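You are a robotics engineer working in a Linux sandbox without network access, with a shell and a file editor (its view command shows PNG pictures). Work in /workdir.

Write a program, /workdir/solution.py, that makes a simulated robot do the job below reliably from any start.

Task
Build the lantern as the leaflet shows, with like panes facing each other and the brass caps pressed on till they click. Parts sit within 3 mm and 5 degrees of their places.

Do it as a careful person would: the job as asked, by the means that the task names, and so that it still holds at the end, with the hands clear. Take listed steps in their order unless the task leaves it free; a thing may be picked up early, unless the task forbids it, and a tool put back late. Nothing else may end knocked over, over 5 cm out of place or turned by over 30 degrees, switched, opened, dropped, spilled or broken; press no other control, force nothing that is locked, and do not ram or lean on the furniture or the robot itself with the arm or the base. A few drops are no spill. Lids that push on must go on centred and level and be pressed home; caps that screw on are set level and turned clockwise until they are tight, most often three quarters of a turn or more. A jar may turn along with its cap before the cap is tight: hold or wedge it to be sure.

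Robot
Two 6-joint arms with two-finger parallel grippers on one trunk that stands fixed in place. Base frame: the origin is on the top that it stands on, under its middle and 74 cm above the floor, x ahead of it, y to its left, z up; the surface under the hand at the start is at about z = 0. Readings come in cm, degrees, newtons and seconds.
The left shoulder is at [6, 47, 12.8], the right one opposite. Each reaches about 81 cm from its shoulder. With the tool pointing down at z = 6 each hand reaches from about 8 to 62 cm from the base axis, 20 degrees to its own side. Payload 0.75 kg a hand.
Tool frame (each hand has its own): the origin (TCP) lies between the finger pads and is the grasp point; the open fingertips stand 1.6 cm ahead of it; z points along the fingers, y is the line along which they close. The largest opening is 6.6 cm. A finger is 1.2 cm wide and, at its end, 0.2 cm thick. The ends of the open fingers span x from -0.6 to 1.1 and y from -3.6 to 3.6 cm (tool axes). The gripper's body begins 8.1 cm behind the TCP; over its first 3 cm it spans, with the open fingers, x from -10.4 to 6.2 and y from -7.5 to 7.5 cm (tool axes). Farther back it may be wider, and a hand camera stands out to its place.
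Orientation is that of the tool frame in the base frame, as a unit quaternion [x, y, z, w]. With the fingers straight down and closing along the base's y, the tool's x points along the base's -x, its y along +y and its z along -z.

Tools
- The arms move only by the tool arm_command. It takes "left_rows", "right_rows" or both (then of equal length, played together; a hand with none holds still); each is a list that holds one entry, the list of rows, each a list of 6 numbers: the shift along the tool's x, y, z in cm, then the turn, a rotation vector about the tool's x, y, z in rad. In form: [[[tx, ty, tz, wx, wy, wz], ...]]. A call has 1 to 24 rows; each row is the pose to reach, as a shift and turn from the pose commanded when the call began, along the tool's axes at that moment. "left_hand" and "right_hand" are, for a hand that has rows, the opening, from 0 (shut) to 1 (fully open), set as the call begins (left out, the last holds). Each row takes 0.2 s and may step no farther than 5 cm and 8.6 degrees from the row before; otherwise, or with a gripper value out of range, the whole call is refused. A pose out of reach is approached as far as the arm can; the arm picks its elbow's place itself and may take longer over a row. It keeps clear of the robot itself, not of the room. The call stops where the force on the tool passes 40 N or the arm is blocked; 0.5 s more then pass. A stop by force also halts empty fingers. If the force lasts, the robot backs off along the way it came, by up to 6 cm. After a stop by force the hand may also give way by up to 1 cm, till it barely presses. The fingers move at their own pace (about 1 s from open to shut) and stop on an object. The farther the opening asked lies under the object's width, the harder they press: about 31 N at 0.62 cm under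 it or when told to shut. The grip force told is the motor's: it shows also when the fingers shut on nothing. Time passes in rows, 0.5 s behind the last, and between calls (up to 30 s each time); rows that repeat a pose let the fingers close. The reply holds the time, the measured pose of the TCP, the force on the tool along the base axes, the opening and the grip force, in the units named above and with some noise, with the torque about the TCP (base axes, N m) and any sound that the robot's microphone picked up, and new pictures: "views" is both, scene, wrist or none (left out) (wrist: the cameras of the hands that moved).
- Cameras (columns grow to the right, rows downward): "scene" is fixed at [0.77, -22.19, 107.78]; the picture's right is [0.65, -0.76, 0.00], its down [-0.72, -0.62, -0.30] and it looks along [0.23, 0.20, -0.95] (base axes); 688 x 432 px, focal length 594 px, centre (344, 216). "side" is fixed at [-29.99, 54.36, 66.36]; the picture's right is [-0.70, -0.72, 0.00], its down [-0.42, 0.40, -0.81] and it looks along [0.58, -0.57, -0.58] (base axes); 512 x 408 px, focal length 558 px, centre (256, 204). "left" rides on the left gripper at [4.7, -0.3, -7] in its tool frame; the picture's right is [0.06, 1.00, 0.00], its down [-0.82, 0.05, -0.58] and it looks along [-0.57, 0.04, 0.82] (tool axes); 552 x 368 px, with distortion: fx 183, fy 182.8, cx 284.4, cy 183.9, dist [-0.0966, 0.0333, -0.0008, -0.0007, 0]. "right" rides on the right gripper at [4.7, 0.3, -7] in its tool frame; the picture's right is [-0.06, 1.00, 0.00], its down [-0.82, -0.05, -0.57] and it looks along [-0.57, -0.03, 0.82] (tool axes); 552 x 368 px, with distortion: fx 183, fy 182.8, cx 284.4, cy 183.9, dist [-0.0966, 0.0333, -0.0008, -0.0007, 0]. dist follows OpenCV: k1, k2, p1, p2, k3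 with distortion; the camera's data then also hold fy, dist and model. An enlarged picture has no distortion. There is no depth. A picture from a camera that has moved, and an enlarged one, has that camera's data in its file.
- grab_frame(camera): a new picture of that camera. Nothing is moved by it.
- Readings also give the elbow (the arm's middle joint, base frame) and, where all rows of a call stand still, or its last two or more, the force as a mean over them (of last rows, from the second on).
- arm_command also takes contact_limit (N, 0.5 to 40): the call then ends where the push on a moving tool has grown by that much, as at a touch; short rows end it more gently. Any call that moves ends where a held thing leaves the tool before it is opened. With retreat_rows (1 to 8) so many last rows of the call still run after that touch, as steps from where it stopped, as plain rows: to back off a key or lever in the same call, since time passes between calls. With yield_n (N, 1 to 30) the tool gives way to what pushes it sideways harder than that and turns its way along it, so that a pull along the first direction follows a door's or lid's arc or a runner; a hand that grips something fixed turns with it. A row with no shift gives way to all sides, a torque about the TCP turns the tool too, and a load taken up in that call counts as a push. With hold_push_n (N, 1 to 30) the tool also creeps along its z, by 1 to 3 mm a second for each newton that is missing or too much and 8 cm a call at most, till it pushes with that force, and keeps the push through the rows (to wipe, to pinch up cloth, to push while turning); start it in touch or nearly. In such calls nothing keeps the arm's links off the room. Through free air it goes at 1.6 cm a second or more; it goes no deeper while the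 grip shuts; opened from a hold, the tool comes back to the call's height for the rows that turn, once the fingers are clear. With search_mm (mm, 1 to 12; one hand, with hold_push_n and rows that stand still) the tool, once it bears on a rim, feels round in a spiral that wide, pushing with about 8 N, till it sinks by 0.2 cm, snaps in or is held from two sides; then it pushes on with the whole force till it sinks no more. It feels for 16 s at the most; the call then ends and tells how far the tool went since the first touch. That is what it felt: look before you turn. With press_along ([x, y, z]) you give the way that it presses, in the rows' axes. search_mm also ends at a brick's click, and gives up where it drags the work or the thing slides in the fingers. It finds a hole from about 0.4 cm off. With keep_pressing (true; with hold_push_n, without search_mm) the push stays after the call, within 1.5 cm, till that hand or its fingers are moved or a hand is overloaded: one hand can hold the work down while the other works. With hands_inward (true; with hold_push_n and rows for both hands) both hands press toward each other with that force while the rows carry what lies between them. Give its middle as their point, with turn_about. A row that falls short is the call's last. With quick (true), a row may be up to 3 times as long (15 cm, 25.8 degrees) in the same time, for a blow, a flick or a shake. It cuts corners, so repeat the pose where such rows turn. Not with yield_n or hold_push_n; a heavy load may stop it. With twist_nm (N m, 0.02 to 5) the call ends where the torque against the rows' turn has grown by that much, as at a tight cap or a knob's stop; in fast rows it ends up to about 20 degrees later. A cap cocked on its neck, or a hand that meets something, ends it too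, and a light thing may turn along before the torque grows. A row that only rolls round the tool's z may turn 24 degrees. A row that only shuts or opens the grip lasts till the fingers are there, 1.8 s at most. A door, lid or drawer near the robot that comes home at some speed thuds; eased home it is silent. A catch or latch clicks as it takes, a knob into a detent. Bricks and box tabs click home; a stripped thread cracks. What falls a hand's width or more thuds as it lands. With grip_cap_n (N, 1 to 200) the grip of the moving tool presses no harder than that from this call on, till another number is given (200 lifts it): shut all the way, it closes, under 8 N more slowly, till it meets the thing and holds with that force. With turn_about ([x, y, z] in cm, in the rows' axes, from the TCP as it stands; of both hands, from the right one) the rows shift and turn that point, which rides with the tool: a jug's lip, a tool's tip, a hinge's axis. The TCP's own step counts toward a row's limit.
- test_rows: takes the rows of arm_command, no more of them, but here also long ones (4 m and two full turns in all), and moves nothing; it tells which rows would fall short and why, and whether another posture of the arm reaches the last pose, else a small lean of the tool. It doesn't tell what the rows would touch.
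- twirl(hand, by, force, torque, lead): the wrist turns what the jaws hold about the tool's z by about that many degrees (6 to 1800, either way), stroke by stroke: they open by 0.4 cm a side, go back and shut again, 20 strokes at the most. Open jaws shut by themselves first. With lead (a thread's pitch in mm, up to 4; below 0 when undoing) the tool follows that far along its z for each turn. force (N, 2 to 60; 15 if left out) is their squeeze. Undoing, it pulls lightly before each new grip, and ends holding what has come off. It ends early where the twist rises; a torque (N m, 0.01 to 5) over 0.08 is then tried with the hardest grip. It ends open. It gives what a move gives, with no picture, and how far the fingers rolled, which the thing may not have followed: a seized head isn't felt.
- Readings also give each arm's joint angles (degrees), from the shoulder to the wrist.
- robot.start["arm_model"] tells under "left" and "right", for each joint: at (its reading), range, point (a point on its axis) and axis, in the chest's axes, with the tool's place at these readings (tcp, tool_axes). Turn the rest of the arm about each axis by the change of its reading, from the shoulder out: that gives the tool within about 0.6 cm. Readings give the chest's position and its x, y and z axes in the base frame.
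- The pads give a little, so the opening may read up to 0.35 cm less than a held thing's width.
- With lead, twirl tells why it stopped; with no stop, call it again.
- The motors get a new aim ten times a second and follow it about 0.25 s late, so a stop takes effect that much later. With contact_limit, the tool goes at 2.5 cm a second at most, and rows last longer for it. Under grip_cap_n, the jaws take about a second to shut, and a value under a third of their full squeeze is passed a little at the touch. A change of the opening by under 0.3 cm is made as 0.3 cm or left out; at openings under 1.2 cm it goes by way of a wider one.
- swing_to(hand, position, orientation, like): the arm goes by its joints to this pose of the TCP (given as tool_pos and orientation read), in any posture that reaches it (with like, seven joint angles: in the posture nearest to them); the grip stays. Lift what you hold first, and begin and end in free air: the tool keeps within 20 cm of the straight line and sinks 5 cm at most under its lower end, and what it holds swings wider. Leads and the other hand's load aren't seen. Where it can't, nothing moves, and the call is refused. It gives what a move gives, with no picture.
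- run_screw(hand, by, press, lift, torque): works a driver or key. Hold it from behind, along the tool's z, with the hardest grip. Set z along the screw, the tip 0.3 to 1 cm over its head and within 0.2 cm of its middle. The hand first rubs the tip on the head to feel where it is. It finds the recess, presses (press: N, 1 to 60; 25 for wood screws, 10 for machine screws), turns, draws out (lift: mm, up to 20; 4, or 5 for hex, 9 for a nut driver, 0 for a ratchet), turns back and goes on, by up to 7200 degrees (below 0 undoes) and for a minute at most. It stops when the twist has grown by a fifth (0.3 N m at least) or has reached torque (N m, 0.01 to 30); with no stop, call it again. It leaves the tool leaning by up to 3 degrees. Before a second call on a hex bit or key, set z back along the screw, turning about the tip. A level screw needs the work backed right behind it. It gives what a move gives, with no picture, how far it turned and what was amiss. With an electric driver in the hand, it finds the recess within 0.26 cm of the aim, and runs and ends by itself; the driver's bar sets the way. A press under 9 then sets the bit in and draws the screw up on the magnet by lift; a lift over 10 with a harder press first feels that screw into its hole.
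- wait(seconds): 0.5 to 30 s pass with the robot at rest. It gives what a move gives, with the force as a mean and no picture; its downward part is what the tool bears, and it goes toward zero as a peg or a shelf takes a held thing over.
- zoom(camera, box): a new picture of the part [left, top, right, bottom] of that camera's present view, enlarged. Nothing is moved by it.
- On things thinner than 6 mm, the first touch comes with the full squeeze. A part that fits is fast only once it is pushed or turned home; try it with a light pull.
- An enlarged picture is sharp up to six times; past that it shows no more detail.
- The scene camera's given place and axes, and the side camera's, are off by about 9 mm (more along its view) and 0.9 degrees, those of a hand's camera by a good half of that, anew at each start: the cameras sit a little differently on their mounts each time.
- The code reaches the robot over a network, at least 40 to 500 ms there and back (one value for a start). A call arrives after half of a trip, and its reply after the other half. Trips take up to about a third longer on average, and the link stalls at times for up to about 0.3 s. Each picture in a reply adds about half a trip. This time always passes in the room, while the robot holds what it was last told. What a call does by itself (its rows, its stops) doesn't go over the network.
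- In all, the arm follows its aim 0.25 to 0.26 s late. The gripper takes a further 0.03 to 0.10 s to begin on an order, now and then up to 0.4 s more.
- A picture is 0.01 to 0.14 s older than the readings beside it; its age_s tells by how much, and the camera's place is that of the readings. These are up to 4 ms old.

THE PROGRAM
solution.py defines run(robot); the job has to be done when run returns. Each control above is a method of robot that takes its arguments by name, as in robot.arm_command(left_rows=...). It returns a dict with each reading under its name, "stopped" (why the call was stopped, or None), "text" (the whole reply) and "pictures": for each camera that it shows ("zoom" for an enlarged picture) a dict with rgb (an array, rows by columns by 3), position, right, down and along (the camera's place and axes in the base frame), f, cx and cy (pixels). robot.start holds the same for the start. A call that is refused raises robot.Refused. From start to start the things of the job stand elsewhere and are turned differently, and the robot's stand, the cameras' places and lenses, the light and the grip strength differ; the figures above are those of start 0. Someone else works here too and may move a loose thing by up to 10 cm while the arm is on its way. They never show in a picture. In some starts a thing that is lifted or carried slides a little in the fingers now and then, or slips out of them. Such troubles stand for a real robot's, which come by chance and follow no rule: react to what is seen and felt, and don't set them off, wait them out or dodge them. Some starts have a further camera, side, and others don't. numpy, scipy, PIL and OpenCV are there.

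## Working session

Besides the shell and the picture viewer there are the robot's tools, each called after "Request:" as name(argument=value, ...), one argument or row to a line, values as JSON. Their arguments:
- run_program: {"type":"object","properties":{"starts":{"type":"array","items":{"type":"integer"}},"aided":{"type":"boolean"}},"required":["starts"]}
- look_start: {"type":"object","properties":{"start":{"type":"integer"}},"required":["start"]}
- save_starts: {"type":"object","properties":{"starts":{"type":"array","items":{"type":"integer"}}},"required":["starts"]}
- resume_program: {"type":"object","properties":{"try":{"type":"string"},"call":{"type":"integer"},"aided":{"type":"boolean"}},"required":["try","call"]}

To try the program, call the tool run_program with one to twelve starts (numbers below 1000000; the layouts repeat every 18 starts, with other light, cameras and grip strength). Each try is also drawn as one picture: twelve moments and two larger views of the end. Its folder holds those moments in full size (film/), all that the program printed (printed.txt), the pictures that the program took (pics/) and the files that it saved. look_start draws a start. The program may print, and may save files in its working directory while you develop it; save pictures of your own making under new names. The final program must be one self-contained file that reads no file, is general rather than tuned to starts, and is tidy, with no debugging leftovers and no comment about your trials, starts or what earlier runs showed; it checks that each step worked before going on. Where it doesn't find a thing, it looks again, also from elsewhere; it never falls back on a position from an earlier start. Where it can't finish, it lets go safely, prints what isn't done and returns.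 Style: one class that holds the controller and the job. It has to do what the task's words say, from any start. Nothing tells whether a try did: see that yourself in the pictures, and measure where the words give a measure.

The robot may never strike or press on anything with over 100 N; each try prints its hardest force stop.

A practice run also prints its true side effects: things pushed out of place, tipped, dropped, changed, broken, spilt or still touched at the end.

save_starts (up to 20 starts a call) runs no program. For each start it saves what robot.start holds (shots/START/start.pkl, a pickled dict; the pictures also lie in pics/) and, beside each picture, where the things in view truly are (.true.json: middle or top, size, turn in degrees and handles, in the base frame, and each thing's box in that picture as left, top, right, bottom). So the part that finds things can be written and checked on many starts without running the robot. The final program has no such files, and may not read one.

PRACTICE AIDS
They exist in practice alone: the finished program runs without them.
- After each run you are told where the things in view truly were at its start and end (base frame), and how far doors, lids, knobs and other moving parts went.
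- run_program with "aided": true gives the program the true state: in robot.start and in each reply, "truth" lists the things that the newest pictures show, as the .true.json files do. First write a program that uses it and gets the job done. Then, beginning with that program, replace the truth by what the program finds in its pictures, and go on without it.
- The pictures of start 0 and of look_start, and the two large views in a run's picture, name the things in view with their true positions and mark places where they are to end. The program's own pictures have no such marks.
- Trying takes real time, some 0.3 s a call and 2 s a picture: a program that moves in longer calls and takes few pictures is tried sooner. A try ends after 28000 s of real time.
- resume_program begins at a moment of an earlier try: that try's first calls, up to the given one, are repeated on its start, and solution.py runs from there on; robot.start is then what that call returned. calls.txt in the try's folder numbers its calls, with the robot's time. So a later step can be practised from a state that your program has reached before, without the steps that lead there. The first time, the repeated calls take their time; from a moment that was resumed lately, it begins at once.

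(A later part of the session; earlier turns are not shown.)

```bash
cd /workdir; cat src/i_handling.py
```

```text
    # ------------------------------------------------------------ taking and putting

    def around(self, T, kind, margin):
        """The corners of a box round a part at T."""
        points = apply(T, SHAPES[kind].points)
        return np.array(list(itertools.product(*zip(points.min(0) - margin, points.max(0) + margin))))

    def without_spin(self, part, before):
        """A round part's turn about its own axis can't be seen; it keeps the one that it had."""
        if part.kind in ROUND:
            turn = Rotation.align_vectors([part.T[:3, 2]], [before[:3, 2]])[0].as_matrix()
            part.T = pose(turn @ before[:3, :3], part.T[:3, 3])

    def inspect(self, arm, part):
        """Measures a part that lies ahead of the hand. Tells whether it is there."""
        before = part.T
        views = [self.look(arm.name, self.around(part.T, part.kind, 3.0))]
        shift, turn = ((0.3, 0.3, 0.05), 2) if part.kind in ROUND else ((0.15, 0.15, 0.03), (0.5, 0.5, 2))
        self.measure(views, [(part, spread(shift, turn))])
        self.without_spin(part, before)
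        print("   inspect %s %.2f %.2f" % (part.kind, part.match, self.tint_share(part, views)))  #D
        if part.match + 0.3 * self.tint_share(part, views) < 0.45:
            part.T, part.lost = before, True
        return not part.lost

    def take(self, part, plan):
        """Grasps the part. Tells whether the hand has it."""
        arm, handling = plan.arm, HANDLING[part.kind]
        back, askew = at(0, 0, -handling.back), abs(plan.skew[1, 2])
        if not self.travel(arm, self.solve(arm, part.T @ plan.grasp @ plan.skew @ back), opening=handling.wide):
            return False
        if not self.inspect(arm, part):
            return False
        T = part.T @ plan.grasp @ plan.skew
        self.settle(arm, T @ at(0, 0, 1.5 - handling.back), within=0.25, rounds=2)
        if self.settle(arm, T, within=0.12, rounds=3) < 0.5:
            self.set_fingers(arm, 0)
            print("   shut", arm.width)  #D
            if -0.5 < arm.width - handling.width < 0.3 + 2.5 * askew:
                arm.held, arm.grip = part, plan.skew @ inverse(self.tool(arm)) @ part.T
                arm.grip[1, 3] -= apply(arm.grip, apply(plan.grasp, (0, 0, handling.ahead)))[1]
                return True
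            self.set_fingers(arm, handling.wide)
        self.glide(arm, self.tool(arm) @ back)
        part.lost = True
        return False

    def lift(self, arm, part, height):
        """Lifts the held part clear. If it slips out, the hand draws back."""
        if arm.held is part:
            self.glide(arm, shifted(self.tool(arm), height * UP), 0.5, touching=True)
        if arm.held is not part:
            self.set_fingers(arm, HANDLING[part.kind].wide)
            self.glide(arm, self.tool(arm) @ at(0, 0, -HANDLING[part.kind].back))
        return arm.held is part

    def target_of(self, part, site):
        """The pose at the site that is nearest to the way in which the part is turned now."""
        T = site.where()
        if part.kind in ROUND:
            return pose(Rotation.align_vectors([T[:3, 2]], [part.T[:3, 2]])[0].as_matrix() @ part.T[:3, :3], T[:3, 3])
        return max(self.turns(part, T), key=lambda option: np.trace(option[:3, :3].T @ part.T[:3, :3]))

    def contact_points(self, part, goal, sink):
        """The part's lowest points as it is now, and where they will first touch."""
        points = part.shape.points
        points = points[points[:, 2] < points[:, 2].min() + 0.5]
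        points = points[::max(1, len(points) // 24)]
        return np.vstack([apply(part.T, points), apply(goal, points) + (sink + 0.1) * UP])

    def sight(self, arm, site, slack):
        """Measures the held part, which may have slid, together with what it goes into."""
        part = arm.held
        points = self.contact_points(part, self.target_of(part, site), site.sink)
        frame = np.vstack([points + d for d in np.vstack([np.eye(3), -np.eye(3)]) * 2.5] + [self.tool(arm)[:3, 3]])
        views = self.pictures_of(np.vstack([points, apply(part.T, part.shape.points[::8])]), frame, without=part)
        tool = self.tool(arm)
        best = Record(match=0.25, T=tool @ arm.grip)
        for slack in (slack, 0.6, 1.5) if views else ():
            part.T = before = tool @ arm.grip
            doubt = about(spread((slack, 0.1, slack), (1.0, 10 * slack, 1.0), tool[:3, :3]), (before - tool)[:3, 3])
            self.measure(views, [(part, doubt)] + site.doubts)
            self.without_spin(part, before)
            if part.match > best.match + 0.05:
                best = Record(match=part.match, T=part.T)
            if part.match > 0.5:
                break
        part.T, arm.grip = best.T, inverse(tool) @ best.T

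    def height_over(self, part, site):
        return part.T[2, 3] - site.where()[2, 3]

    def put(self, arm, goal, site):
        """Brings the held part over its site, measures, and lowers it in. Tells whether it went in."""
        part, aside = arm.held, (0, 0)

        def tool_at(height):
            return shifted(self.target_of(part, site) @ inverse(arm.grip), (*aside, height))

        hover = self.solve(arm, shifted(goal @ inverse(arm.grip), site.rise * UP))
        if not any(arm.held is part and self.travel(arm, hover) for _ in range(2)) or arm.held is not part:
            return False
        self.watch(arm, self.contact_points(part, goal, site.sink),
                   [self.solve(arm, T) for T in self.stations(part, tool_at(0), site.rise)])
        if arm.held is part:
            self.sight(arm, site, 0.3)
        for attempt, aside in enumerate([(0, 0), (0, 0)] + corner_places(0.1)):
            tip = apply(arm.grip, (0, 0, part.shape.points[:, 2].min()))
            if arm.held is part and attempt == 0:
                self.settle(arm, tool_at(site.rise - 0.4), tip, 0.15, 2)
            if arm.held is part:
                self.settle(arm, tool_at(site.sink + 0.7), tip, 0.12, 2)
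            if arm.held is part:
                self.sight(arm, site, 0.1 if attempt == 0 else 0.2)
                if self.settle(arm, tool_at(site.sink + 0.35), tip, 0.07, 4) > 0.45:
                    break
            if arm.held is part and self.lower(arm, site, tool_at):
                return True
            if arm.held is part:
                rise = site.sink + 0.9 - self.height_over(part, site)
                self.glide(arm, shifted(self.tool(arm), rise * UP), touching=True)
        return False

    def lower(self, arm, site, tool_at):
        """Lowers the held part from just above its site, as long as it meets nothing. Tells whether it is down."""
        part, depth = arm.held, min(site.sink + 0.15, 1.0)
        self.glide(arm, tool_at(site.sink - depth), 0.25, touching=True)
        print("   entered", offset(part.T, self.target_of(part, site))[:3] - site.sink * UP, arm.force)  #D
        if self.height_over(part, site) > site.sink - 0.5 * depth:
            return False
        for height in np.arange(-0.2, site.sink - depth, 3.3)[::-1]:
            if arm.held is part and self.height_over(part, site) < height + 4.3:
                self.glide(arm, tool_at(height), 0.7, touching=True)
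        if arm.held is part and site.snaps:
            self.press(arm, apply(arm.grip, (0, 0, 0)), 0.3, 15)
            if self.snapped:
                return True
        if arm.held is part:
            self.sight(arm, site, 0.2)
        print("   down", offset(part.T, self.target_of(part, site))[:3], arm.force)  #D
        return arm.held is part and self.height_over(part, site) < min(site.sink - 0.6 * depth, 1.0)

    def let_go(self, arm):
        """Opens the fingers and draws them back from the part."""
        handling, arm.held = HANDLING[arm.held.kind], None
        self.follow(arm, [arm.q], touching=True)
        self.set_fingers(arm, handling.loose)
        self.glide(arm, self.tool(arm) @ at(0, 0, -handling.back), 0.8)

    def put_back(self, arm):
        """Puts the held part down where it was taken from, or else where the hand has room for that."""
        part = arm.held
        for T in part.haunts[:1] + [turn for T in self.stopovers(part) for turn in self.turns(part, T)]:
            tool, things = T @ inverse(arm.grip), self.without(part)
            reached = strain(self.solve(arm, tool)) < np.inf
            if reached and self.crowding(arm, part, tool, 3, arm.width, things, 0.4) < np.inf:
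                part.haunts = [T]
                self.put(arm, T, self.site(part, T.copy, sink=RACK_DEPTH))
                break
        if arm.held:
            self.let_go(arm)

    def sits(self, part, site):
        """Looks at a part that has been let go. Tells whether it sits where it belongs."""
        goal = part.T = self.target_of(part, site)
        points = apply(goal, part.shape.points[::4])
        points = points[~hidden(goal[:3, 3] + 99 * UP, points, [self.base])]
        views = self.pictures_of(points, self.around(goal, part.kind, 2.5), without=part)
        self.measure(views, [(part, spread((0.1, 0.1, 0.3), (0.7, 0.7, 2)))] + site.doubts)
        self.without_spin(part, goal)
        print("   sits", part.kind, "%.2f" % part.match, deg6(offset(part.T, self.target_of(part, site))))  #D
        part.lost = part.match < 0.4
        return not part.lost and self.is_at(part, site)

    def is_at(self, part, site):
        """No part sinks below its seat, and a pane slides all the way down: its height shows only roughly."""
        miss = offset(part.T, self.target_of(part, site))
        miss[2] = max(miss[2] - 0.4 * (part.kind == "pane"), min(miss[2] + 0.15, 0))
        return np.linalg.norm(miss[:3]) < 0.28 and np.degrees(np.linalg.norm(miss[3:])) < 5

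    def carry(self, part, plan, site):
        """One try at taking a part to a site. If it won't go in, it is put back."""
        arm = plan.arm
        part.misses.append((arm, plan.grasp))
        part.T, part.haunts, self.snapped = plan.start, [plan.start], False
        if not self.take(part, plan):
            return False
        seated = self.is_fast(arm) or self.lift(arm, part, plan.lift) and self.put(arm, plan.goal, site)
        if arm.held is part and not seated:
            self.put_back(arm)
        elif np.linalg.norm((part.T - plan.goal)[:2, 3]) < 2:
            part.haunts.insert(0, self.target_of(part, site))
        if arm.held is part:
            self.let_go(arm)
        if not (site.snaps and self.snapped):
            part.lost = not (seated and self.sits(part, site))
        if site.snaps and not self.snapped and not part.lost:
            self.press_dome(part, site)
        if site.snaps and self.snapped:
            part.T, part.lost = self.target_of(part, site), False
        return self.snapped if site.snaps else not part.lost

    def stroke(self, arm, way):
        """Draws the fingertips along tool poses that lie just above a face, and lightly presses them on it."""
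        handling = HANDLING["face"]
        tip, back = (0, 0, handling.ahead), at(0, 0, -handling.back)
        if self.travel(arm, self.solve(arm, way[0] @ back), 2.0, handling.wide):
            self.settle(arm, way[0], tip)
            goals = [shifted(T, -1.1 * UP) for T in way]
            if all(self.glide(arm, T, 0.3, touching=True) for T in goals[::2] + goals[-1:]):
                lag = (apply(way[-1], tip) - apply(self.tool(arm), tip)) * (1, 1, 0)
                print("   stroke", lag, apply(self.tool(arm), tip), arm.force)  #D
                self.glide(arm, shifted(goals[-1], lag), 0.3, touching=True)
            self.glide(arm, shifted(self.tool(arm), 1.5 * UP), 0.5, touching=True)
            self.glide(arm, self.tool(arm) @ back, touching=True)

    # ------------------------------------------------------------ snapping caps on

    def press(self, arm, point, give, most):
        """Pushes straight down with this point of the tool, ever harder, till a snap is heard or it gives way."""
        levers = lever_arms(arm.side, arm.q, point) / 100
        rest, start = self.aims_for(arm, arm.q, np.sign(levers)), apply(self.tool(arm), point)[2]
        for force in range(6, most + 1, 3):
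            print("   press", force, apply(self.tool(arm), point), arm.force)  #D
            if self.snapped or start - apply(self.tool(arm), point)[2] > give or np.linalg.norm(arm.force) > 28:
                break
            if not self.send(arm, rest + np.outer(force - np.array([2, 1, 0]), levers / STIFFNESS)):
                break
        self.follow(arm, [arm.q], touching=True)

    def press_dome(self, cap, site):
        """Where the grip slides before the cap snaps, the fingertips press on its dome."""
        plan = self.plan(Record(kind="dome", T=cap.T, misses=cap.misses), [cap.T], 0)
        if plan is None:
            return
        arm, handling = plan.arm, HANDLING["dome"]
        cap.misses.append((arm, plan.grasp))
        over, tip, back = self.target_of(cap, site) @ plan.grasp, (0, 0, handling.ahead), at(0, 0, -handling.back)
        if self.travel(arm, self.solve(arm, over @ back), 2.0, handling.wide):
            self.settle(arm, over, tip, 0.08)
            self.glide(arm, shifted(over, -0.7 * UP), 0.2, touching=True)
            self.press(arm, tip, 0.8, 21)
            self.glide(arm, shifted(self.tool(arm), 1.0 * UP), 0.5, touching=True)
            self.glide(arm, self.tool(arm) @ back, touching=True)

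    def is_fast(self, arm):
        """A snap may go unheard, so a cap on the frame is tried with a light pull: if it is on, the frame follows."""
        cap, frame, start = arm.held, self.frame.T, self.tool(arm)
        if cap.kind != "cap" or cap.T[2, 3] < BASE_HEIGHT + POST_HEIGHT:
            return False
        if not self.snapped:
            self.glide(arm, shifted(start, 0.9 * UP), 0.25, touching=True)
        if not self.snapped and arm.held is cap:
            self.frame.T = shifted(frame, 0.4 * UP)
            self.sight(arm, self.site(cap, cap.T.copy, [(self.frame, spread((0.06, 0.06, 0.4), (1.5, 1.5, 0.5)))]), 0.3)
            print("   pull", (self.tool(arm) - start)[2, 3], (inverse(self.frame.T) @ cap.T)[2, 3] - FRAME_HEIGHT, (self.frame.T - frame)[2, 3], self.frame.match)  #D
            self.snapped = (inverse(self.frame.T) @ cap.T)[2, 3] < FRAME_HEIGHT + 0.55
            self.frame.T = frame
        if self.snapped:
            self.glide(arm, shifted(start, -0.2 * UP), 0.25, touching=True)
        return self.snapped
```

```bash
cd /workdir; cat ev.sh; cat t46.py; ls runs/045_start251; grep -n -i "force\b.*stop\|stopped" runs/045_start251/log.txt | head; cat src/h_planning.py
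```

```text
#!/bin/bash
# unusual events of runs
for d in "$@"; do echo "== $d"; grep -E '^(FIT|REARR|Not|Trace)|!!|<(take|put|sits|search|fit)>.*False|Error' $d/log.txt | grep -v 'head pan' | grep -v -E "None \['heard: snap'\]" | sed -E 's/np.float64//; s/array//g; s/ +/ /g; s/cpu [0-9.]+ //' | awk '/^FIT/{last=$2; next} /!!/{print "  ["last"]" substr($0,1,95); next} {print "  ["last"]" substr($0,1,60)}'; done
exec(open('mock.py').read())
def load(f):
    me=LanternBuilder.__new__(LanternBuilder); vars(me).update(pickle.load(open(f,'rb'))); return me
me=load('runs/045_start251/st/0624.pkl')
cap=min(me.caps,key=lambda c:np.linalg.norm(c.T[:2,3]-(-14.5,-20)))
stop=me.site(cap,at(-10,-14,1.4).copy,sink=RACK_DEPTH)
def gaps(arm,q,w):
    b=me.arm_bodies(arm,q,w); th=me.without(cap)
    out='fingers %.2f body %.2f fore %.2f self %.2f foot %.2f'%(least_gap(b[4:],th,5),least_gap(b[3:4],th,5),least_gap(b[2:3],th,5),least_gap(b[3:4],b[:2],9),me.room_at_foot(arm,b[3:],9))
    if arm.held: out+=' held %.2f'%least_gap([Record(shape=cap.shape,T=b[3].T@arm.grip)],th,5)
    J=tool_jacobian(arm.side,q); J[:3]/=100; Ji=np.linalg.inv(J*57.3).T
    fr=np.array([0.13*.75,0.28*3.6+0.5,0.25*3.6+.4,0.11,0.13,0.06])
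    return out+' fric %.0f'%np.linalg.norm((abs(Ji[:3])@fr))
for k in range(2):
    p=me.plan_to(cap,stop); arm=p.arm; T=p.start@p.grasp
    q=me.solve(arm,T); print('cost',p.cost,'z',T[:3,2],'x',T[:3,0],'q',q,gaps(arm,q,3.8))
    arm.q=me.solve(arm,shifted(T,p.lift*UP)); arm.width=1.7; arm.held=cap; arm.grip=inverse(p.grasp)
    hover=me.solve(arm,shifted(p.goal@p.grasp,stop.rise*UP))
    stops=me.route(arm,hover,2.5); print(len(stops))
    for a,b in zip(stops,stops[1:]):
        for q in np.linspace(a,b,int(me.effort(arm,a,b))+4): print('   ',q.round(0),me.tool(arm,q)[:3,3].round(1),gaps(arm,q,1.7))
    arm.held=None; cap.misses.append((arm,p.grasp))
calls.txt
film
film.png
log.txt
ov
pics
printed.txt
solution.py
st
542:  !! t=1299 stopped in row 1 (right hand): the force on the tool passed its limit at 50 N (the readings are from after the stop); the commanded pose is now the measured one ['stopped in row 1 (right hand): the force on the tool passed its limit at 50 N (the readings are from after the stop); the commanded pose is now the measured one']
561:  !! t=1355 stopped in row 14 (right hand): the force on the tool passed its limit at 42 N (the readings are from after the stop); the commanded pose is now the measured one ['stopped in row 14 (right hand): the force on the tool passed its limit at 42 N (the readings are from after the stop); the commanded pose is now the measured one']
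    # ------------------------------------------------------------ planning

    def grasps(self, part):
        """Tool poses in the part's frame, how awkward each is, and by how much the tool comes in askew.

        A fallen pane can be taken with the tool steeper than the pane is: one finger goes under its
        edge, and the pane swings up into the grip.
        """
        handling = HANDLING[part.kind]
        up = part.T[2, :3]
        fallen = up[2] < (0.98 if part.kind == "pane" else 0.7)
        x, y, _ = -up if fallen else part.T[0, :3]
        anyhow = np.degrees(np.arctan2(y, x)) + (np.array([0, -10, 10]) if fallen else np.arange(0, 360, 15))
        leans = (0, 15, 28, 38, 46, 53, 60) + ((68, 78, 90, 100, 112, 125) if fallen else ())
        aheads = FALLEN_AHEADS[part.kind] if fallen and part.kind in FALLEN_AHEADS else [handling.ahead]
        options = []
        for point, azimuths in handling.pads:
            off_centre = 0.1 * np.hypot(*point[:2]) + 0.4 * abs(point[2] - FIRM_HOLD) * (point[2] > 5)
            for azimuth, lean, roll, ahead in itertools.product(azimuths or anyhow, leans, (0, 180), aheads):
                G = pose(leaning(azimuth, lean, roll), point) @ at(0, 0, -ahead)
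                at_edge = part.kind == "pane" and depth_outside(SHAPES["pane"].solids[0], point - 1.45 * G[:3, 2]) > 0
                cost = min(lean / 45, 1.4) ** 2 + off_centre + 1.5 * (ahead - aheads[0])
                options += [(G, cost + skew / 50, skew * np.sign(up @ G[:3, 1])) for skew in (0, 18, 32, 42)
                            if skew <= 50 * abs(up[1]) * at_edge and (lean or not roll)]
        return map(np.array, zip(*options))

    def stations(self, part, T, rise):
        """Tool poses round a grasp at T: the grasp itself, drawn back, and lifted."""
        lifted = T.copy()
        lifted[..., 2, 3] += rise
        return T, T @ at(0, 0, -HANDLING[part.kind].back), lifted

    def crowding(self, arm, part, T, rise, opening, things, least=0.75):
        """What the hand's lack of room at a grasp's stations costs; fingers may come closer than the rest."""
        gap, foot = 2.0, 3.6
        grasp, back, lifted = self.stations(part, T, rise)
        shut = min(opening, getattr(HANDLING[part.kind], "width", opening))
        for station, width in zip((grasp, back, (grasp + back) / 2, lifted, grasp), [opening] * 4 + [shut]):
            parts = self.arm_bodies(arm, self.solve(arm, station), width)
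            gap = least_gap(parts[4:], things, gap - 0.7) + 0.7
            gap = least_gap(parts[2:4], things, gap)
            gap = least_gap(parts[3:4], parts[:2], gap + 2) - 2
            if gap < least:
                return np.inf
            foot = self.room_at_foot(arm, parts[3:], foot)
        return 0.6 * (2 - gap) ** 2 + 8 * max(1.1 - gap, 0) ** 2 + min(3.6 - foot, 2.4) ** 2

    def plan(self, part, goals, rise, start=None):
        """The best arm and grasp to take the part to one of the goals, which it comes down on from `rise` above."""
        handling = HANDLING[part.kind]
        start = part.T if start is None else start
        grasps, awkwardness, angles = self.grasps(Record(kind=part.kind, T=start))
        skews = stack_poses(spin(0, angles), 1.2 * UP) @ at(0, 0, -1.2)
        picks, puts = start @ grasps @ skews, np.array(goals)[:, None] @ grasps
        lifts = min(handling.sink, 2.0) + 1.5 + abs(angles) / 6
        things, options = self.without(part), []
        floors = [b for b in things if b.kind in ("board", "base")]
        for side, (y, z) in itertools.product((-1, 1), ((handling.wide / 2, 1.5), (7.5, -7.5))):
            points = picks[:, :3] @ (0, side * y, z, 1)
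            awkwardness[points[:, 2] < floor_under(points + 3 * UP, floors)] = np.inf
        for arm in self.arms:
            costs = [np.max([strain(self.solve(arm, T)) for T in self.stations(part, poses, height)], 0)
                     for poses, height in ((picks, lifts), (puts, rise))]
            total = costs[0] + costs[1] + awkwardness
            for tried, grasp in part.misses:
                total += (tried is arm) * np.maximum(1 - np.linalg.norm(offset(grasps, grasp)[:, 3:], axis=1) / 0.7, 0)
            options += [(total[k, g], arm, k, g) for k, g in np.argwhere(np.isfinite(total))]
        options.sort(key=lambda option: option[0])
        best, known = None, {}
        for cost, arm, k, g in options:
            if best and cost >= best.cost:
                break
            for T, height, opening in ((picks[g], lifts[g], handling.wide), (puts[k, g], rise, handling.loose)):
                key = arm.name, opening, T.round(2).tobytes()
                if key not in known:
                    known[key] = self.crowding(arm, part, T, height, opening, things)
                cost += known[key]
                if cost == np.inf:
                    break
            if cost < (best.cost if best else np.inf):
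                best = Record(cost=cost, arm=arm, start=start, goal=goals[k],
                              grasp=grasps[g], skew=skews[g], lift=lifts[g])
        if best and np.linalg.norm((best.goal - start)[:2, 3]) < 2:
            best.lift = max(best.lift, best.goal[2, 3] + rise - start[2, 3])
        return best

    def turns(self, part, T):
        """The poses in which the part would sit at T just as well."""
        step = 15 if part.kind in ROUND else {"post": 360, "pane": 180, "frame": 90}[part.kind]
        return [T @ at(0, 0, 0, yaw) for yaw in range(0, 360, step)]

    def post_hand(self, arm, points, other_eye, slants, coming=(), without=None):
        """Takes a free hand to where it sees the points from another side than the other eye does."""
        target = points.mean(0)
        options = np.vstack([arm.q, self.viewpoints(arm, target, (19, 25, 32), slants)])
        screens = self.without(without) + self.arm_bodies(self.other(arm))
        taken = unit(target - other_eye)
        scores, shares = [], {}
        for k, (q, T) in enumerate(zip(options, self.eye(arm, options, arm.calibration))):
            key = T[:3, 3].round(1).tobytes()
            if key not in shares:
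                shares[key] = 1 - hidden(T[:3, 3], points, screens).mean()
            sight = target - T[:3, 3]
            useful = angle_between(sight, T[:3, :3] @ spin(0, 20)[:, 2]) < 22 and shares[key] > 0.1
            scores.append(useful * (20 + 6 * shares[key] - np.linalg.norm(sight) / 14 - strain(q)
                                    - abs(angle_between(sight, -UP) - slants[1]) / 30 - 2 * (unit(sight) @ taken) ** 4
                                    - abs(q - arm.q).max() / 90 + 0.2 * (k == 0)))
        things = self.surroundings(arm) + list(coming)
        for k in np.argsort(np.nan_to_num(scores))[::-1][:150]:
            if scores[k] > 0 and self.clearance(arm, options[k], things, 3.0, FULL_OPENING) >= 3.0:
                if k == 0 or self.go_through(arm, self.route(arm, options[k], 2.5), FULL_OPENING):
                    return True
        return False

    def watch(self, arm, points, postures):
        """Posts the other hand where it sees the points, clear of the arm's coming postures."""
        other = self.other(arm)
        coming = [b for q in postures for b in self.arm_bodies(arm, q)]
        if not self.post_hand(other, points, self.camera(arm.name)[0][:3, 3], (45, 58, 70), coming, arm.held):
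            if self.clearance(other, other.q, coming, 3.0) < 3.0:
                self.travel(other, HOME)

    def pictures_of(self, points, frame, names=None, without=None):
        """Pictures that hold the frame, from the cameras that see a good part of the points."""
        views = []
        screens = self.without(without) + [b for arm in self.arms for b in self.arm_bodies(arm)]
        for name in (*HANDS, *self.cameras) if names is None else names:
            T, lens = self.camera(name)[0], self.lenses[name]
            probe = Record(T=T, f=lens["f"], centre=np.array([lens["cx"], lens["cy"]]),
                           size=np.array(lens["rgb"].shape[1::-1]))
            shown = in_picture(probe, points) & ~hidden(T[:3, 3], points, screens)
            if shown.mean() > (0.15 if name in HANDS else 0.5):
                views.append(self.look(name, frame))
        return views
```

```bash
cd /workdir; cat src/j_job.py; cat src/z_debug.py | head -150; cat x5.py
```

```text
    # ------------------------------------------------------------ getting a part to its site

    def site(self, part, where, doubts=(), sink=None, over=0.0, snaps=False):
        """A place for a part: its pose, what that depends on, and how high the part comes in."""
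        sink = HANDLING[part.kind].sink if sink is None else sink
        return Record(where=where, doubts=list(doubts), sink=sink, rise=sink + over + 1.2, snaps=snaps)

    def plan_to(self, part, site, start=None):
        starts = [part.T if start is None else start]
        if part.kind == "pane" and starts[0][2, 2] < 0.7:
            starts.append(starts[0] @ flip(180))
        plans = [self.plan(part, self.turns(part, site.where()), site.rise, T) for T in starts]
        return min(filter(None, plans), key=lambda plan: plan.cost, default=None)

    def stopovers(self, part):
        """Free places where the part can be put down to be taken afresh, the handiest first."""
        if part.kind == "post":
            poses = [T @ at(0, 0, 0, yaw) for T in POST_RACK for yaw in SQUARE]
        elif part.kind in ROUND:
            places = sorted(itertools.product(range(-22, 6, 2), range(-36, 37, 2)),
                            key=lambda p: np.hypot(p[0] + 6, abs(p[1]) - 20) + 0.1 * abs(p[1] - part.T[1, 3]))
            poses = [at(x, y, floor_under(np.array([[x, y, 2.0]]), self.bodies)[0]) for x, y in places]
        else:
            poses = PANE_RACK if part.kind == "pane" else [FRAME_REST]
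        others, found = [b for b in self.without(part) if b.kind not in ("table", "board")], []
        for T in poses:
            body = Record(shape=part.shape, T=T)
            if part.kind in ROUND:
                floor = floor_under(apply(T, ring(part.shape.radius + 1.5, 3, sides=12)), self.bodies)
                if np.ptp(floor) > 0.05 or any(np.linalg.norm((T - F)[:3, 3]) < 7 for F in found + [part.T]):
                    continue
            if least_gap([body], others, 3.0) >= (3.0 if part.kind in ROUND else 0.5):
                found.append(T)
            if len(found) == (6 if part.kind in ROUND else 16):
                break
        return found

    def rearrange(self, part, site, limit=np.inf):
        """Puts a part down from where taking it to its site costs less than the limit. Tells whether it tried.

        A lying part that can't be stood up from where it is gets laid down elsewhere.
        """
        stops = [self.site(part, T.copy, sink=RACK_DEPTH) for T in self.stopovers(part)]
        options = []
        for stop in stops:
            second = self.plan_to(part, site, stop.where())
            first = second and second.cost < limit and self.plan_to(part, stop)
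            if first:
                options.append((first.cost + second.cost, first, stop))
        if not options and part.kind in ("cap", "candle") and part.T[2, 2] < 0.7:
            for stop, heading in itertools.product(stops[:3], (0, 45, -45)):
                lying = stop.where() @ at(0, 0, HANDLING[part.kind].width / 2, heading) @ pose(spin(1, -90))
                stop = self.site(part, lying.copy, sink=RACK_DEPTH)
                first = self.plan_to(part, stop)
                if first:
                    options.append((first.cost + abs(heading) / 90, first, stop))
        if options:
            _, plan, stop = min(options, key=lambda option: option[0])
            print("REARRANGE", part.kind, part.T[:3, 3], stop.where()[:3, 3], stop.where()[:3, 2], plan.arm.name, round(plan.cost, 2), plan.grasp[:3, 2].round(2))  #D
            if self.carry(part, plan, stop):
                part.misses = []
        return bool(options)

    def slides(self, pane):
        """Ways in which a fallen pane could be slid till it juts out over an edge, the shortest first."""
        floors = [b for b in self.bodies if b.kind in FLOORS]
        others = self.without(pane, *floors)
        pads = np.array(list(itertools.product((-3.25, 3.25), (0,), (1.1, 5.2, 9.3))))
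        room, ways = min(least_gap([pane], others, 0.8), 0.8) - 0.4, []
        for heading in spin(2, np.arange(0, 360, 30))[:, :, 0]:
            way = [pane.T]
            while len(way) < 16:
                T = let_down(pane.shape, shifted(way[-1], heading), floors)
                rise = (apply(T, pane.shape.centre) - apply(way[-1], pane.shape.centre))[2]
                if abs(rise) > 0.4 or least_gap([Record(shape=pane.shape, T=T)], others, 0.8) < room:
                    break
                way = way + [T]
                if len(way) > 2 and (apply(T, pads)[:, 2] - floor_under(apply(T, pads), floors)).max() > 1.5:
                    ways.append(way)
        return sorted(ways, key=len)

    def drag(self, pane):
        """Slides a fallen pane under the fingertips to where a finger gets under it. Tells whether it tried."""
        face = pose(spin(0, -90 * np.sign(pane.T[2, 1])), pane.shape.centre)
        slots, options = [self.site(pane, T.copy, sink=RACK_DEPTH) for T in self.stopovers(pane)], []
        for way in self.slides(pane)[:60] if slots else ():
            plan = self.plan(Record(kind="face", T=pane.T @ face, misses=[]), [way[-1] @ face], 0)
            short = plan and self.plan_to(pane, slots[0], way[-2])
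            second = short and self.plan_to(pane, slots[0], way[-1])
            if second:
                options.append((plan.cost + second.cost + len(way) / 10, plan, way))
            if len(options) == 4:
                break
        if options:
            _, plan, way = min(options, key=lambda option: option[0])
            print("DRAG", apply(pane.T, pane.shape.centre), apply(way[-1], pane.shape.centre), plan.arm.name, [round(o[0], 2) for o in options])  #D
            self.stroke(plan.arm, [T @ face @ plan.grasp for T in way])
            pane.lost, pane.haunts = True, [way[-1]]
        return bool(options)

    def fit(self, part, site):
        """Takes a part to its site, by way of another place if no single grasp will do."""
        for _ in range(8):
            if part.lost and not self.search(part, part.haunts):
                return False
            if self.is_at(part, site) and not site.snaps:
                break
            plan = self.plan_to(part, site)
            print("FIT", part.kind, part.T[:3, 3], plan and (plan.arm.name, round(plan.cost, 2), plan.grasp[:3, 2].round(2), plan.grasp[:3, 0].round(2)))  #D
            if (plan is None or plan.cost > 4) and self.rearrange(part, site, plan.cost - 1.5 if plan else np.inf):
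                continue
            if plan and self.carry(part, plan, site):
                break
            if not plan and not (part.kind == "pane" and self.drag(part)):
                part.lost, part.haunts = True, [part.T]
        else:
            return False
        part.placed, part.lost = True, False
        return True

    # ------------------------------------------------------------ the sites in the lantern

    def base_doubt(self):
        return [(self.base, spread((0.08, 0.08, 0.01), (0.03, 0.03, 0.5)))]

    def post_doubts(self, corners):
        return [(self.posts[corner], spread((0.04, 0.04, 0.02), (0.3, 0.3, 1.5))) for corner in corners]

    def frame_doubt(self):
        return [(self.frame, spread((0.06, 0.06, 0.03), (0.2, 0.2, 0.5)))]

    def socket_site(self, post, corner):
        """A post's place, with its grooves facing its neighbours."""
        T = at(*POST_PITCH * np.array(corner), BASE_HEIGHT, 90 + 90 * CORNERS.index(corner))
        return self.site(post, lambda: self.base.T @ T, self.base_doubt(), over=0.8)

    def groove_site(self, pane, corners):
        posts = [self.posts[corner] for corner in corners]

        def where():
            ends = [apply(a.T, (0, 0, POST_HEIGHT)) + 0.8 * max(a.T[:3, 0], -a.T[:3, 1], key=(b.T - a.T)[:3, 3].dot)
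                    for a, b in (posts, posts[::-1])]
            x, y, _ = ends[1] - ends[0]
            return at(*np.mean(ends, 0)[:2], self.base.T[2, 3] + BASE_HEIGHT, np.degrees(np.arctan2(y, x)))

        return self.site(pane, where, self.base_doubt() + self.post_doubts(corners), over=PIN_HEIGHT - 0.5)

    def pin_site(self, cap, corner):
        return self.site(cap, lambda: at(*apply(self.posts[corner].T, (0, 0, POST_HEIGHT + FRAME_HEIGHT))),
                         self.base_doubt() + self.frame_doubt() + self.post_doubts([corner]), snaps=True)

    # ------------------------------------------------------------ the leaflet's steps

    def get_ready(self):
        """Finds the kit, calibrates both arms on it and finds the loose parts."""
        self.find_board()
        for arm in self.arms:
            self.take_aim(arm, arm.q + (0, -4, 0, 0, 0, 0))
        for arm in self.arms:
            self.travel(arm, HOME, 5.0, FULL_OPENING)
        views = []
        for arm in self.arms:
            views += self.calibrate(arm)
            if len(arm.sightings) < 5:
                return False
            if arm is self.arms[0]:
                self.robot_pose[:] = self.robot_pose @ at(*arm.calibration[8:10], 0)
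                arm.calibration[8:10] = 0
        views = [view for view in views if view.match > 0.5] + next(self.overviews())
        panes = sorted(self.all_of("pane"), key=lambda pane: self.tint_share(pane, views, "teal")
                       - self.tint_share(pane, views, "orange"))
        for pane, tint in zip(panes, ("orange", "orange", "teal", "teal")):
            pane.tint = tint
        for part in (self.lid, self.candle, *self.caps):
            self.search(part, views=views)
        return True

    def make_room(self):
        """Moves caps and lid away that could hardly be taken once the lantern stands."""
        for part in (self.lid, *self.caps):
            if part.lost or np.linalg.norm((part.T - self.base.T)[:2, 3]) > 19:
                continue
            top = self.base.T @ at(0, 0, BASE_HEIGHT + POST_HEIGHT + FRAME_HEIGHT)
            site, now = self.site(part, top.copy), self.bodies
            self.bodies = [b for b in now if b.kind not in ("post", "pane", "frame")]
            self.add("lantern", self.base.T)
            plan = self.plan_to(part, site)
            self.bodies = now
            print("ROOM", part.kind, part.T[:3, 3], plan and round(plan.cost, 2))  #D
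            if plan is None or plan.cost > 2.5:
                self.rearrange(part, site)

    def put_candle(self):
        recess = at(0, 0, BASE_HEIGHT - RECESS_DEPTH)
        return self.fit(self.candle, self.site(self.candle, lambda: self.base.T @ recess, self.base_doubt()))

    def stand_posts(self):
        posts = self.all_of("post")
        for corner in ((1, -1), (-1, -1), (1, 1), (-1, 1)):
            self.make_room()
            plans = [(post, self.plan_to(post, self.socket_site(post, corner))) for post in posts if not post.placed]
            for post, _ in sorted(plans, key=lambda pair: pair[1].cost if pair[1] else 99 - pair[0].T[1, 3]):
                if self.fit(post, self.socket_site(post, corner)):
                    self.posts[corner] = post
                    break
            else:
                return False
        return True

    def posts_stand(self):
        """A part that jams can pull a post out, so a post that the last pictures lacked is looked at again."""
        for corner, post in self.posts.items():
            if post.count > 80 and post.match < 0.3:
                self.sits(post, self.socket_site(post, corner))
                if post.count > 80 and post.match < 0.3:
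                    print("A post has come out of its socket.")
                    return False
        return True

    def slide_in_panes(self):
        """Goes round the lantern with the two colours in turn. A pane that can't be had waits for the others."""
        sides = (((-1, 1), (1, 1)), ((1, -1), (1, 1)), ((-1, -1), (1, -1)), ((-1, -1), (-1, 1)))
        panes = sorted(self.all_of("pane"), key=lambda pane: -pane.T[1, 3])
        first, second = [[pane for pane in panes if (pane.tint == panes[0].tint) == like] for like in (True, False)]
        for pane, side in list(zip((first[0], second[0], first[1], second[1]), sides)) * 2:
            if not pane.placed:
                self.fit(pane, self.groove_site(pane, side))
                if not self.posts_stand():
                    return False
        return all(pane.placed for pane in panes)

    def lay_frame(self):
        def where():
            middle = np.mean([apply(post.T, (0, 0, POST_HEIGHT + 1.5)) for post in self.posts.values()], 0)
            return pose(self.base.T[:3, :3], (*middle[:2], self.base.T[2, 3] + BASE_HEIGHT + POST_HEIGHT))

        site = self.site(self.frame, where, self.base_doubt() + self.post_doubts(CORNERS))
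        return self.fit(self.frame, site) and self.posts_stand()

    def press_on_caps(self):
        costs = {}
        for (k, cap), corner in itertools.product(enumerate(self.caps), CORNERS):
            plan = not cap.lost and self.plan_to(cap, self.pin_site(cap, corner))
            costs[k, corner] = min(plan.cost, 6) if plan else 6
        corners = min(itertools.permutations(CORNERS), key=lambda order: sum(costs[pair] for pair in enumerate(order)))
        return all([self.fit(self.caps[k], self.pin_site(self.caps[k], corner))
                    for k, corner in sorted(enumerate(corners), key=costs.get)])

    def put_lid(self):
        hole = at(0, 0, FRAME_HEIGHT - PLUG_HEIGHT)
        return self.fit(self.lid, self.site(self.lid, lambda: self.frame.T @ hole,
                                            self.base_doubt() + self.frame_doubt(), over=1.5))

    def build(self):
        steps = [("find the kit", self.get_ready), ("set the candle in the base", self.put_candle),
                 ("stand the posts", self.stand_posts), ("slide in the panes", self.slide_in_panes),
                 ("lay the top frame on", self.lay_frame), ("press the caps on", self.press_on_caps),
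                 ("put the lid on", self.put_lid)]
        try:
            while steps and steps[0][1]():
                steps.pop(0)
        except self.robot.Refused as refusal:
            print("The robot refused a call:", refusal)
        for arm in self.arms:
            if arm.held:
                self.put_back(arm)
            self.travel(arm, HOME)
        print("Not done: " + ", ".join(name for name, _ in steps) + "." if steps else "The lantern is built.")

# ======== development hooks
import pickle, time, os, traceback, copy
np.set_printoptions(precision=2, suppress=True, linewidth=200)
DBG = Record(n=0, clock=0, me=None, save=True)
def overlay(view, bodies, sc=1, step=4, col=(0, 255, 0), im=None):
    if im is None: im = cv2.resize(view.rgb[:, :, ::-1], None, fx=sc, fy=sc, interpolation=cv2.INTER_CUBIC)
    for b in bodies:
        p, d = visible_edges(view, b, bodies, step)
        for u in project(view, apply(b.T, p)) * sc: im[int(u[1]), int(u[0])] = col
    return im
def deg6(o): return np.r_[o[:3], np.degrees(o[3:])]
def slim(v):
    return Record(**{k: x for k, x in vars(v).items() if k not in ('maps', 'image')})
_adjust = adjust
def adjust(views, bodies, free, *a, **k):
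    _adjust(views, bodies, free, *a, **k)
    if not DBG.save: return
    DBG.n += 1
    os.makedirs('ov', exist_ok=True)
    print('  [%d] t=%.0f' % (DBG.n, DBG.clock), ' '.join('%s %.2f/%d d%.2f' % (v.name, v.match, v.count, np.linalg.norm(offset(v.T, v.prior)[:3])) for v in views),
          '|', ' '.join('%s %.2f/%d %s' % (b.kind, b.match, b.count, deg6(offset(b.T, b.prior))) for b in free))
    cv2.imwrite('ov/%03d.jpg' % DBG.n, np.hstack([cv2.copyMakeBorder(overlay(v, bodies), 0, max(w.size[1] for w in views) - v.size[1], 0, 0, 0) for v in views]), [cv2.IMWRITE_JPEG_QUALITY, 92, cv2.IMWRITE_JPEG_SAMPLING_FACTOR, cv2.IMWRITE_JPEG_SAMPLING_FACTOR_444])
_read = LanternBuilder.read
def read(self, reply):
    DBG.clock = reply['clock']; DBG.last = reply
    extra = [l for l in reply['text'].split('\n') if l.strip() and not (l.startswith(('left_', 'right_', 'chest', 'clock')) or 'joints allow' in l or 'head pan' in l or 'stops so far' in l)]
    if reply['stopped'] or extra: print('  !! t=%.0f' % DBG.clock, reply['stopped'], extra)
    _read(self, reply)
LanternBuilder.read = read
def quiet(name):
    f = getattr(LanternBuilder, name)
    def g(self, *a, **k):
        old, DBG.save = DBG.save, False
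        try: return f(self, *a, **k)
        finally: DBG.save = old
    setattr(LanternBuilder, name, g)
quiet('find_board')
import sys
_log = open('log.txt', 'w', buffering=1)
_print = print
def print(*a, **k): _print(*a, file=_log, **k)
def add_truth(me):
    th = me.robot.start['truth']; b = np.array([t for t in th if t['name'] == 'lantern base'][0]['centre']) * [1, 1, 0]
    for t in th:
        k = t['name'].split()[-1]
        if k in ROUND and t['tilt'] < 45: me.add(k, at(*(np.array(t['centre']) - b - UP * t['size'][2] / 2)))
def dump(me, name='state.pkl', **more):
    more.update(board_colours=me.board_colours)
    pickle.dump(dict(bodies=me.bodies, arms=me.arms, robot_pose=me.robot_pose, cameras=me.cameras, **more), open(name, 'wb'))

def tell_truth(me, body):
    th = DBG.truth
    if not th: return
    o = DBG.origin
    near = [t for t in th if t['name'].split()[-1] == body.kind]
    if not near: return
    c = apply(body.T, body.shape.centre)
    t = min(near, key=lambda t: np.linalg.norm(np.array(t['centre']) - o - c))
    print('      truth', body.kind, np.array(t['centre']) - o, 'yaw', t['yaw'], 'tilt', t['tilt'], '| est', c, 'yaw %.1f tilt %.1f' % (np.degrees(np.arctan2(body.T[1, 0], body.T[0, 0])), angle_between(body.T[:3, 2], UP)))
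DBG.truth = None
_look = LanternBuilder.look
def look(self, *a, **k):
    zoom = self.robot.zoom
    def z(**kw):
        r = zoom(**kw); DBG.truth = r.get('truth'); DBG.clock = r.get('clock', DBG.clock); return r
    self.robot = Record(start=self.robot.start, zoom=z, real=self.robot)
    try: return _look(self, *a, **k)
    finally: self.robot = self.robot.real
LanternBuilder.look = look
_measure = LanternBuilder.measure
def measure(self, views, doubts):
    _measure(self, views, doubts)
    if DBG.save and doubts: tell_truth(self, doubts[0][0])
LanternBuilder.measure = measure
def traced(name):
    f = getattr(LanternBuilder, name)
    def g(self, *a, **k):
        t0, c0 = DBG.clock, time.process_time()
        r = f(self, *a, **k)
        print('  <%s> t=%.0f..%.0f cpu %.1f -> %s' % (name, t0, DBG.clock, time.process_time() - c0, r if isinstance(r, (bool, float, np.bool_, type(None))) else '.'))
        return r
    setattr(LanternBuilder, name, g)
for _n in ('take', 'put', 'sits', 'settle', 'travel', 'post_hand', 'examine'): traced(_n)

_likeliest = LanternBuilder.likeliest
def likeliest(self, part, views, guesses, doubt):
    old, DBG.save = DBG.save, False
    try: s = _likeliest(self, part, views, guesses, doubt)
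    finally: DBG.save = old
    if DBG.save:
        print('   likeliest', part.kind, len(guesses), 'score %.2f tint %.2f' % (s, self.tint_share(part, views)), apply(part.T, part.shape.centre), part.T[:3, 2], [v.name for v in views])
        DBG.n += 1
        if len(guesses) > 1 or part.kind == 'post' and doubt[0, 0] > 0.01: pickle.dump(dict(views=[slim(v) for v in views], guesses=guesses, doubt=doubt, part=part, bodies=self.bodies, colours=self.board_colours), open('ov/like%03d.pkl' % DBG.n, 'wb'))
        if len(guesses) == 1 and doubt[0, 0] > 0.01: cv2.imwrite('ov/%03d_%s.jpg' % (DBG.n, part.kind), np.hstack([cv2.copyMakeBorder(overlay(v, [part]), 0, max(w.size[1] for w in views) - v.size[1], 0, 0, 0) for v in views]), [cv2.IMWRITE_JPEG_QUALITY, 92, cv2.IMWRITE_JPEG_SAMPLING_FACTOR, cv2.IMWRITE_JPEG_SAMPLING_FACTOR_444])
    return s
LanternBuilder.likeliest = likeliest

class Counting:
    def __init__(self, robot, n=0): self.real, self.start, self.Refused = robot, robot.start, robot.Refused; DBG.calls = n
    def __getattr__(self, name):
        f = getattr(self.real, name)
        def g(**k):
            DBG.calls += 1; return f(**k)
        return g
def snapshot(me):
    os.makedirs('st', exist_ok=True)
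    pickle.dump({k: v for k, v in vars(me).items() if k != 'robot' and not callable(v)}, open('st/%04d.pkl' % DBG.calls, 'wb')); print('STATE', DBG.calls, 't=%.0f' % DBG.clock)
def restore(robot, run, n):
    me = LanternBuilder.__new__(LanternBuilder); vars(me).update(pickle.load(open('/workdir/runs/%s/st/%04d.pkl' % (run, n), 'rb')))
    me.robot = Counting(robot, n); return me
_fit = LanternBuilder.fit
def fit(self, part, site):
    if DBG.save: snapshot(self)
    return _fit(self, part, site)
LanternBuilder.fit = fit
for _n in ('press', 'search', 'fit'): traced(_n)
def guarded(robot, job, me=None):
    me = me or LanternBuilder(Counting(robot)); t0 = time.process_time()
    th = robot.start.get('truth')
    if th:
        b = [t for t in th if t['name'] == 'lantern base']
        DBG.origin = np.array(b[0]['centre'] if b else inverse(me.robot_pose)[:3, 3].round(1)) * [1, 1, 0]
    try: job(me)
    except Exception: traceback.print_exc(file=_log); _print('EXC')
    finally:
        snapshot(me); L = open('log.txt').read()
        _print([l for l in L.split('\n') if l.startswith(('Not done', 'The lantern'))], 'snaps', L.count('heard: snap'), 'cpu %.0f' % (time.process_time() - t0))
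def resumed(robot):
    import glob
    for f in sorted(glob.glob('/workdir/runs/*/st/*.pkl'), reverse=True):
        run, n = f.split('/')[3], int(f[-8:-4])
        try: C = [l.split() for l in open('/workdir/runs/%s/calls.txt' % run) if l[0].isdigit()]
        except OSError: continue
        c = [c for c in C if int(c[0]) == n]
        if c and abs(float(c[0][1]) - robot.start.get('clock', -1)) < 0.06:
            me = restore(robot, run, n)
            if abs(me.arms[0].q - np.delete(robot.start['left_joint angles'], 2)).max() < 0.5: print('RESUMED', run, n); return me
def resumed_named(robot):
    return restore(robot, *[f(x) for f, x in zip((str, int), open('/workdir/v/n').read().split())])
def run(robot): guarded(robot, lambda me: me.build())
```

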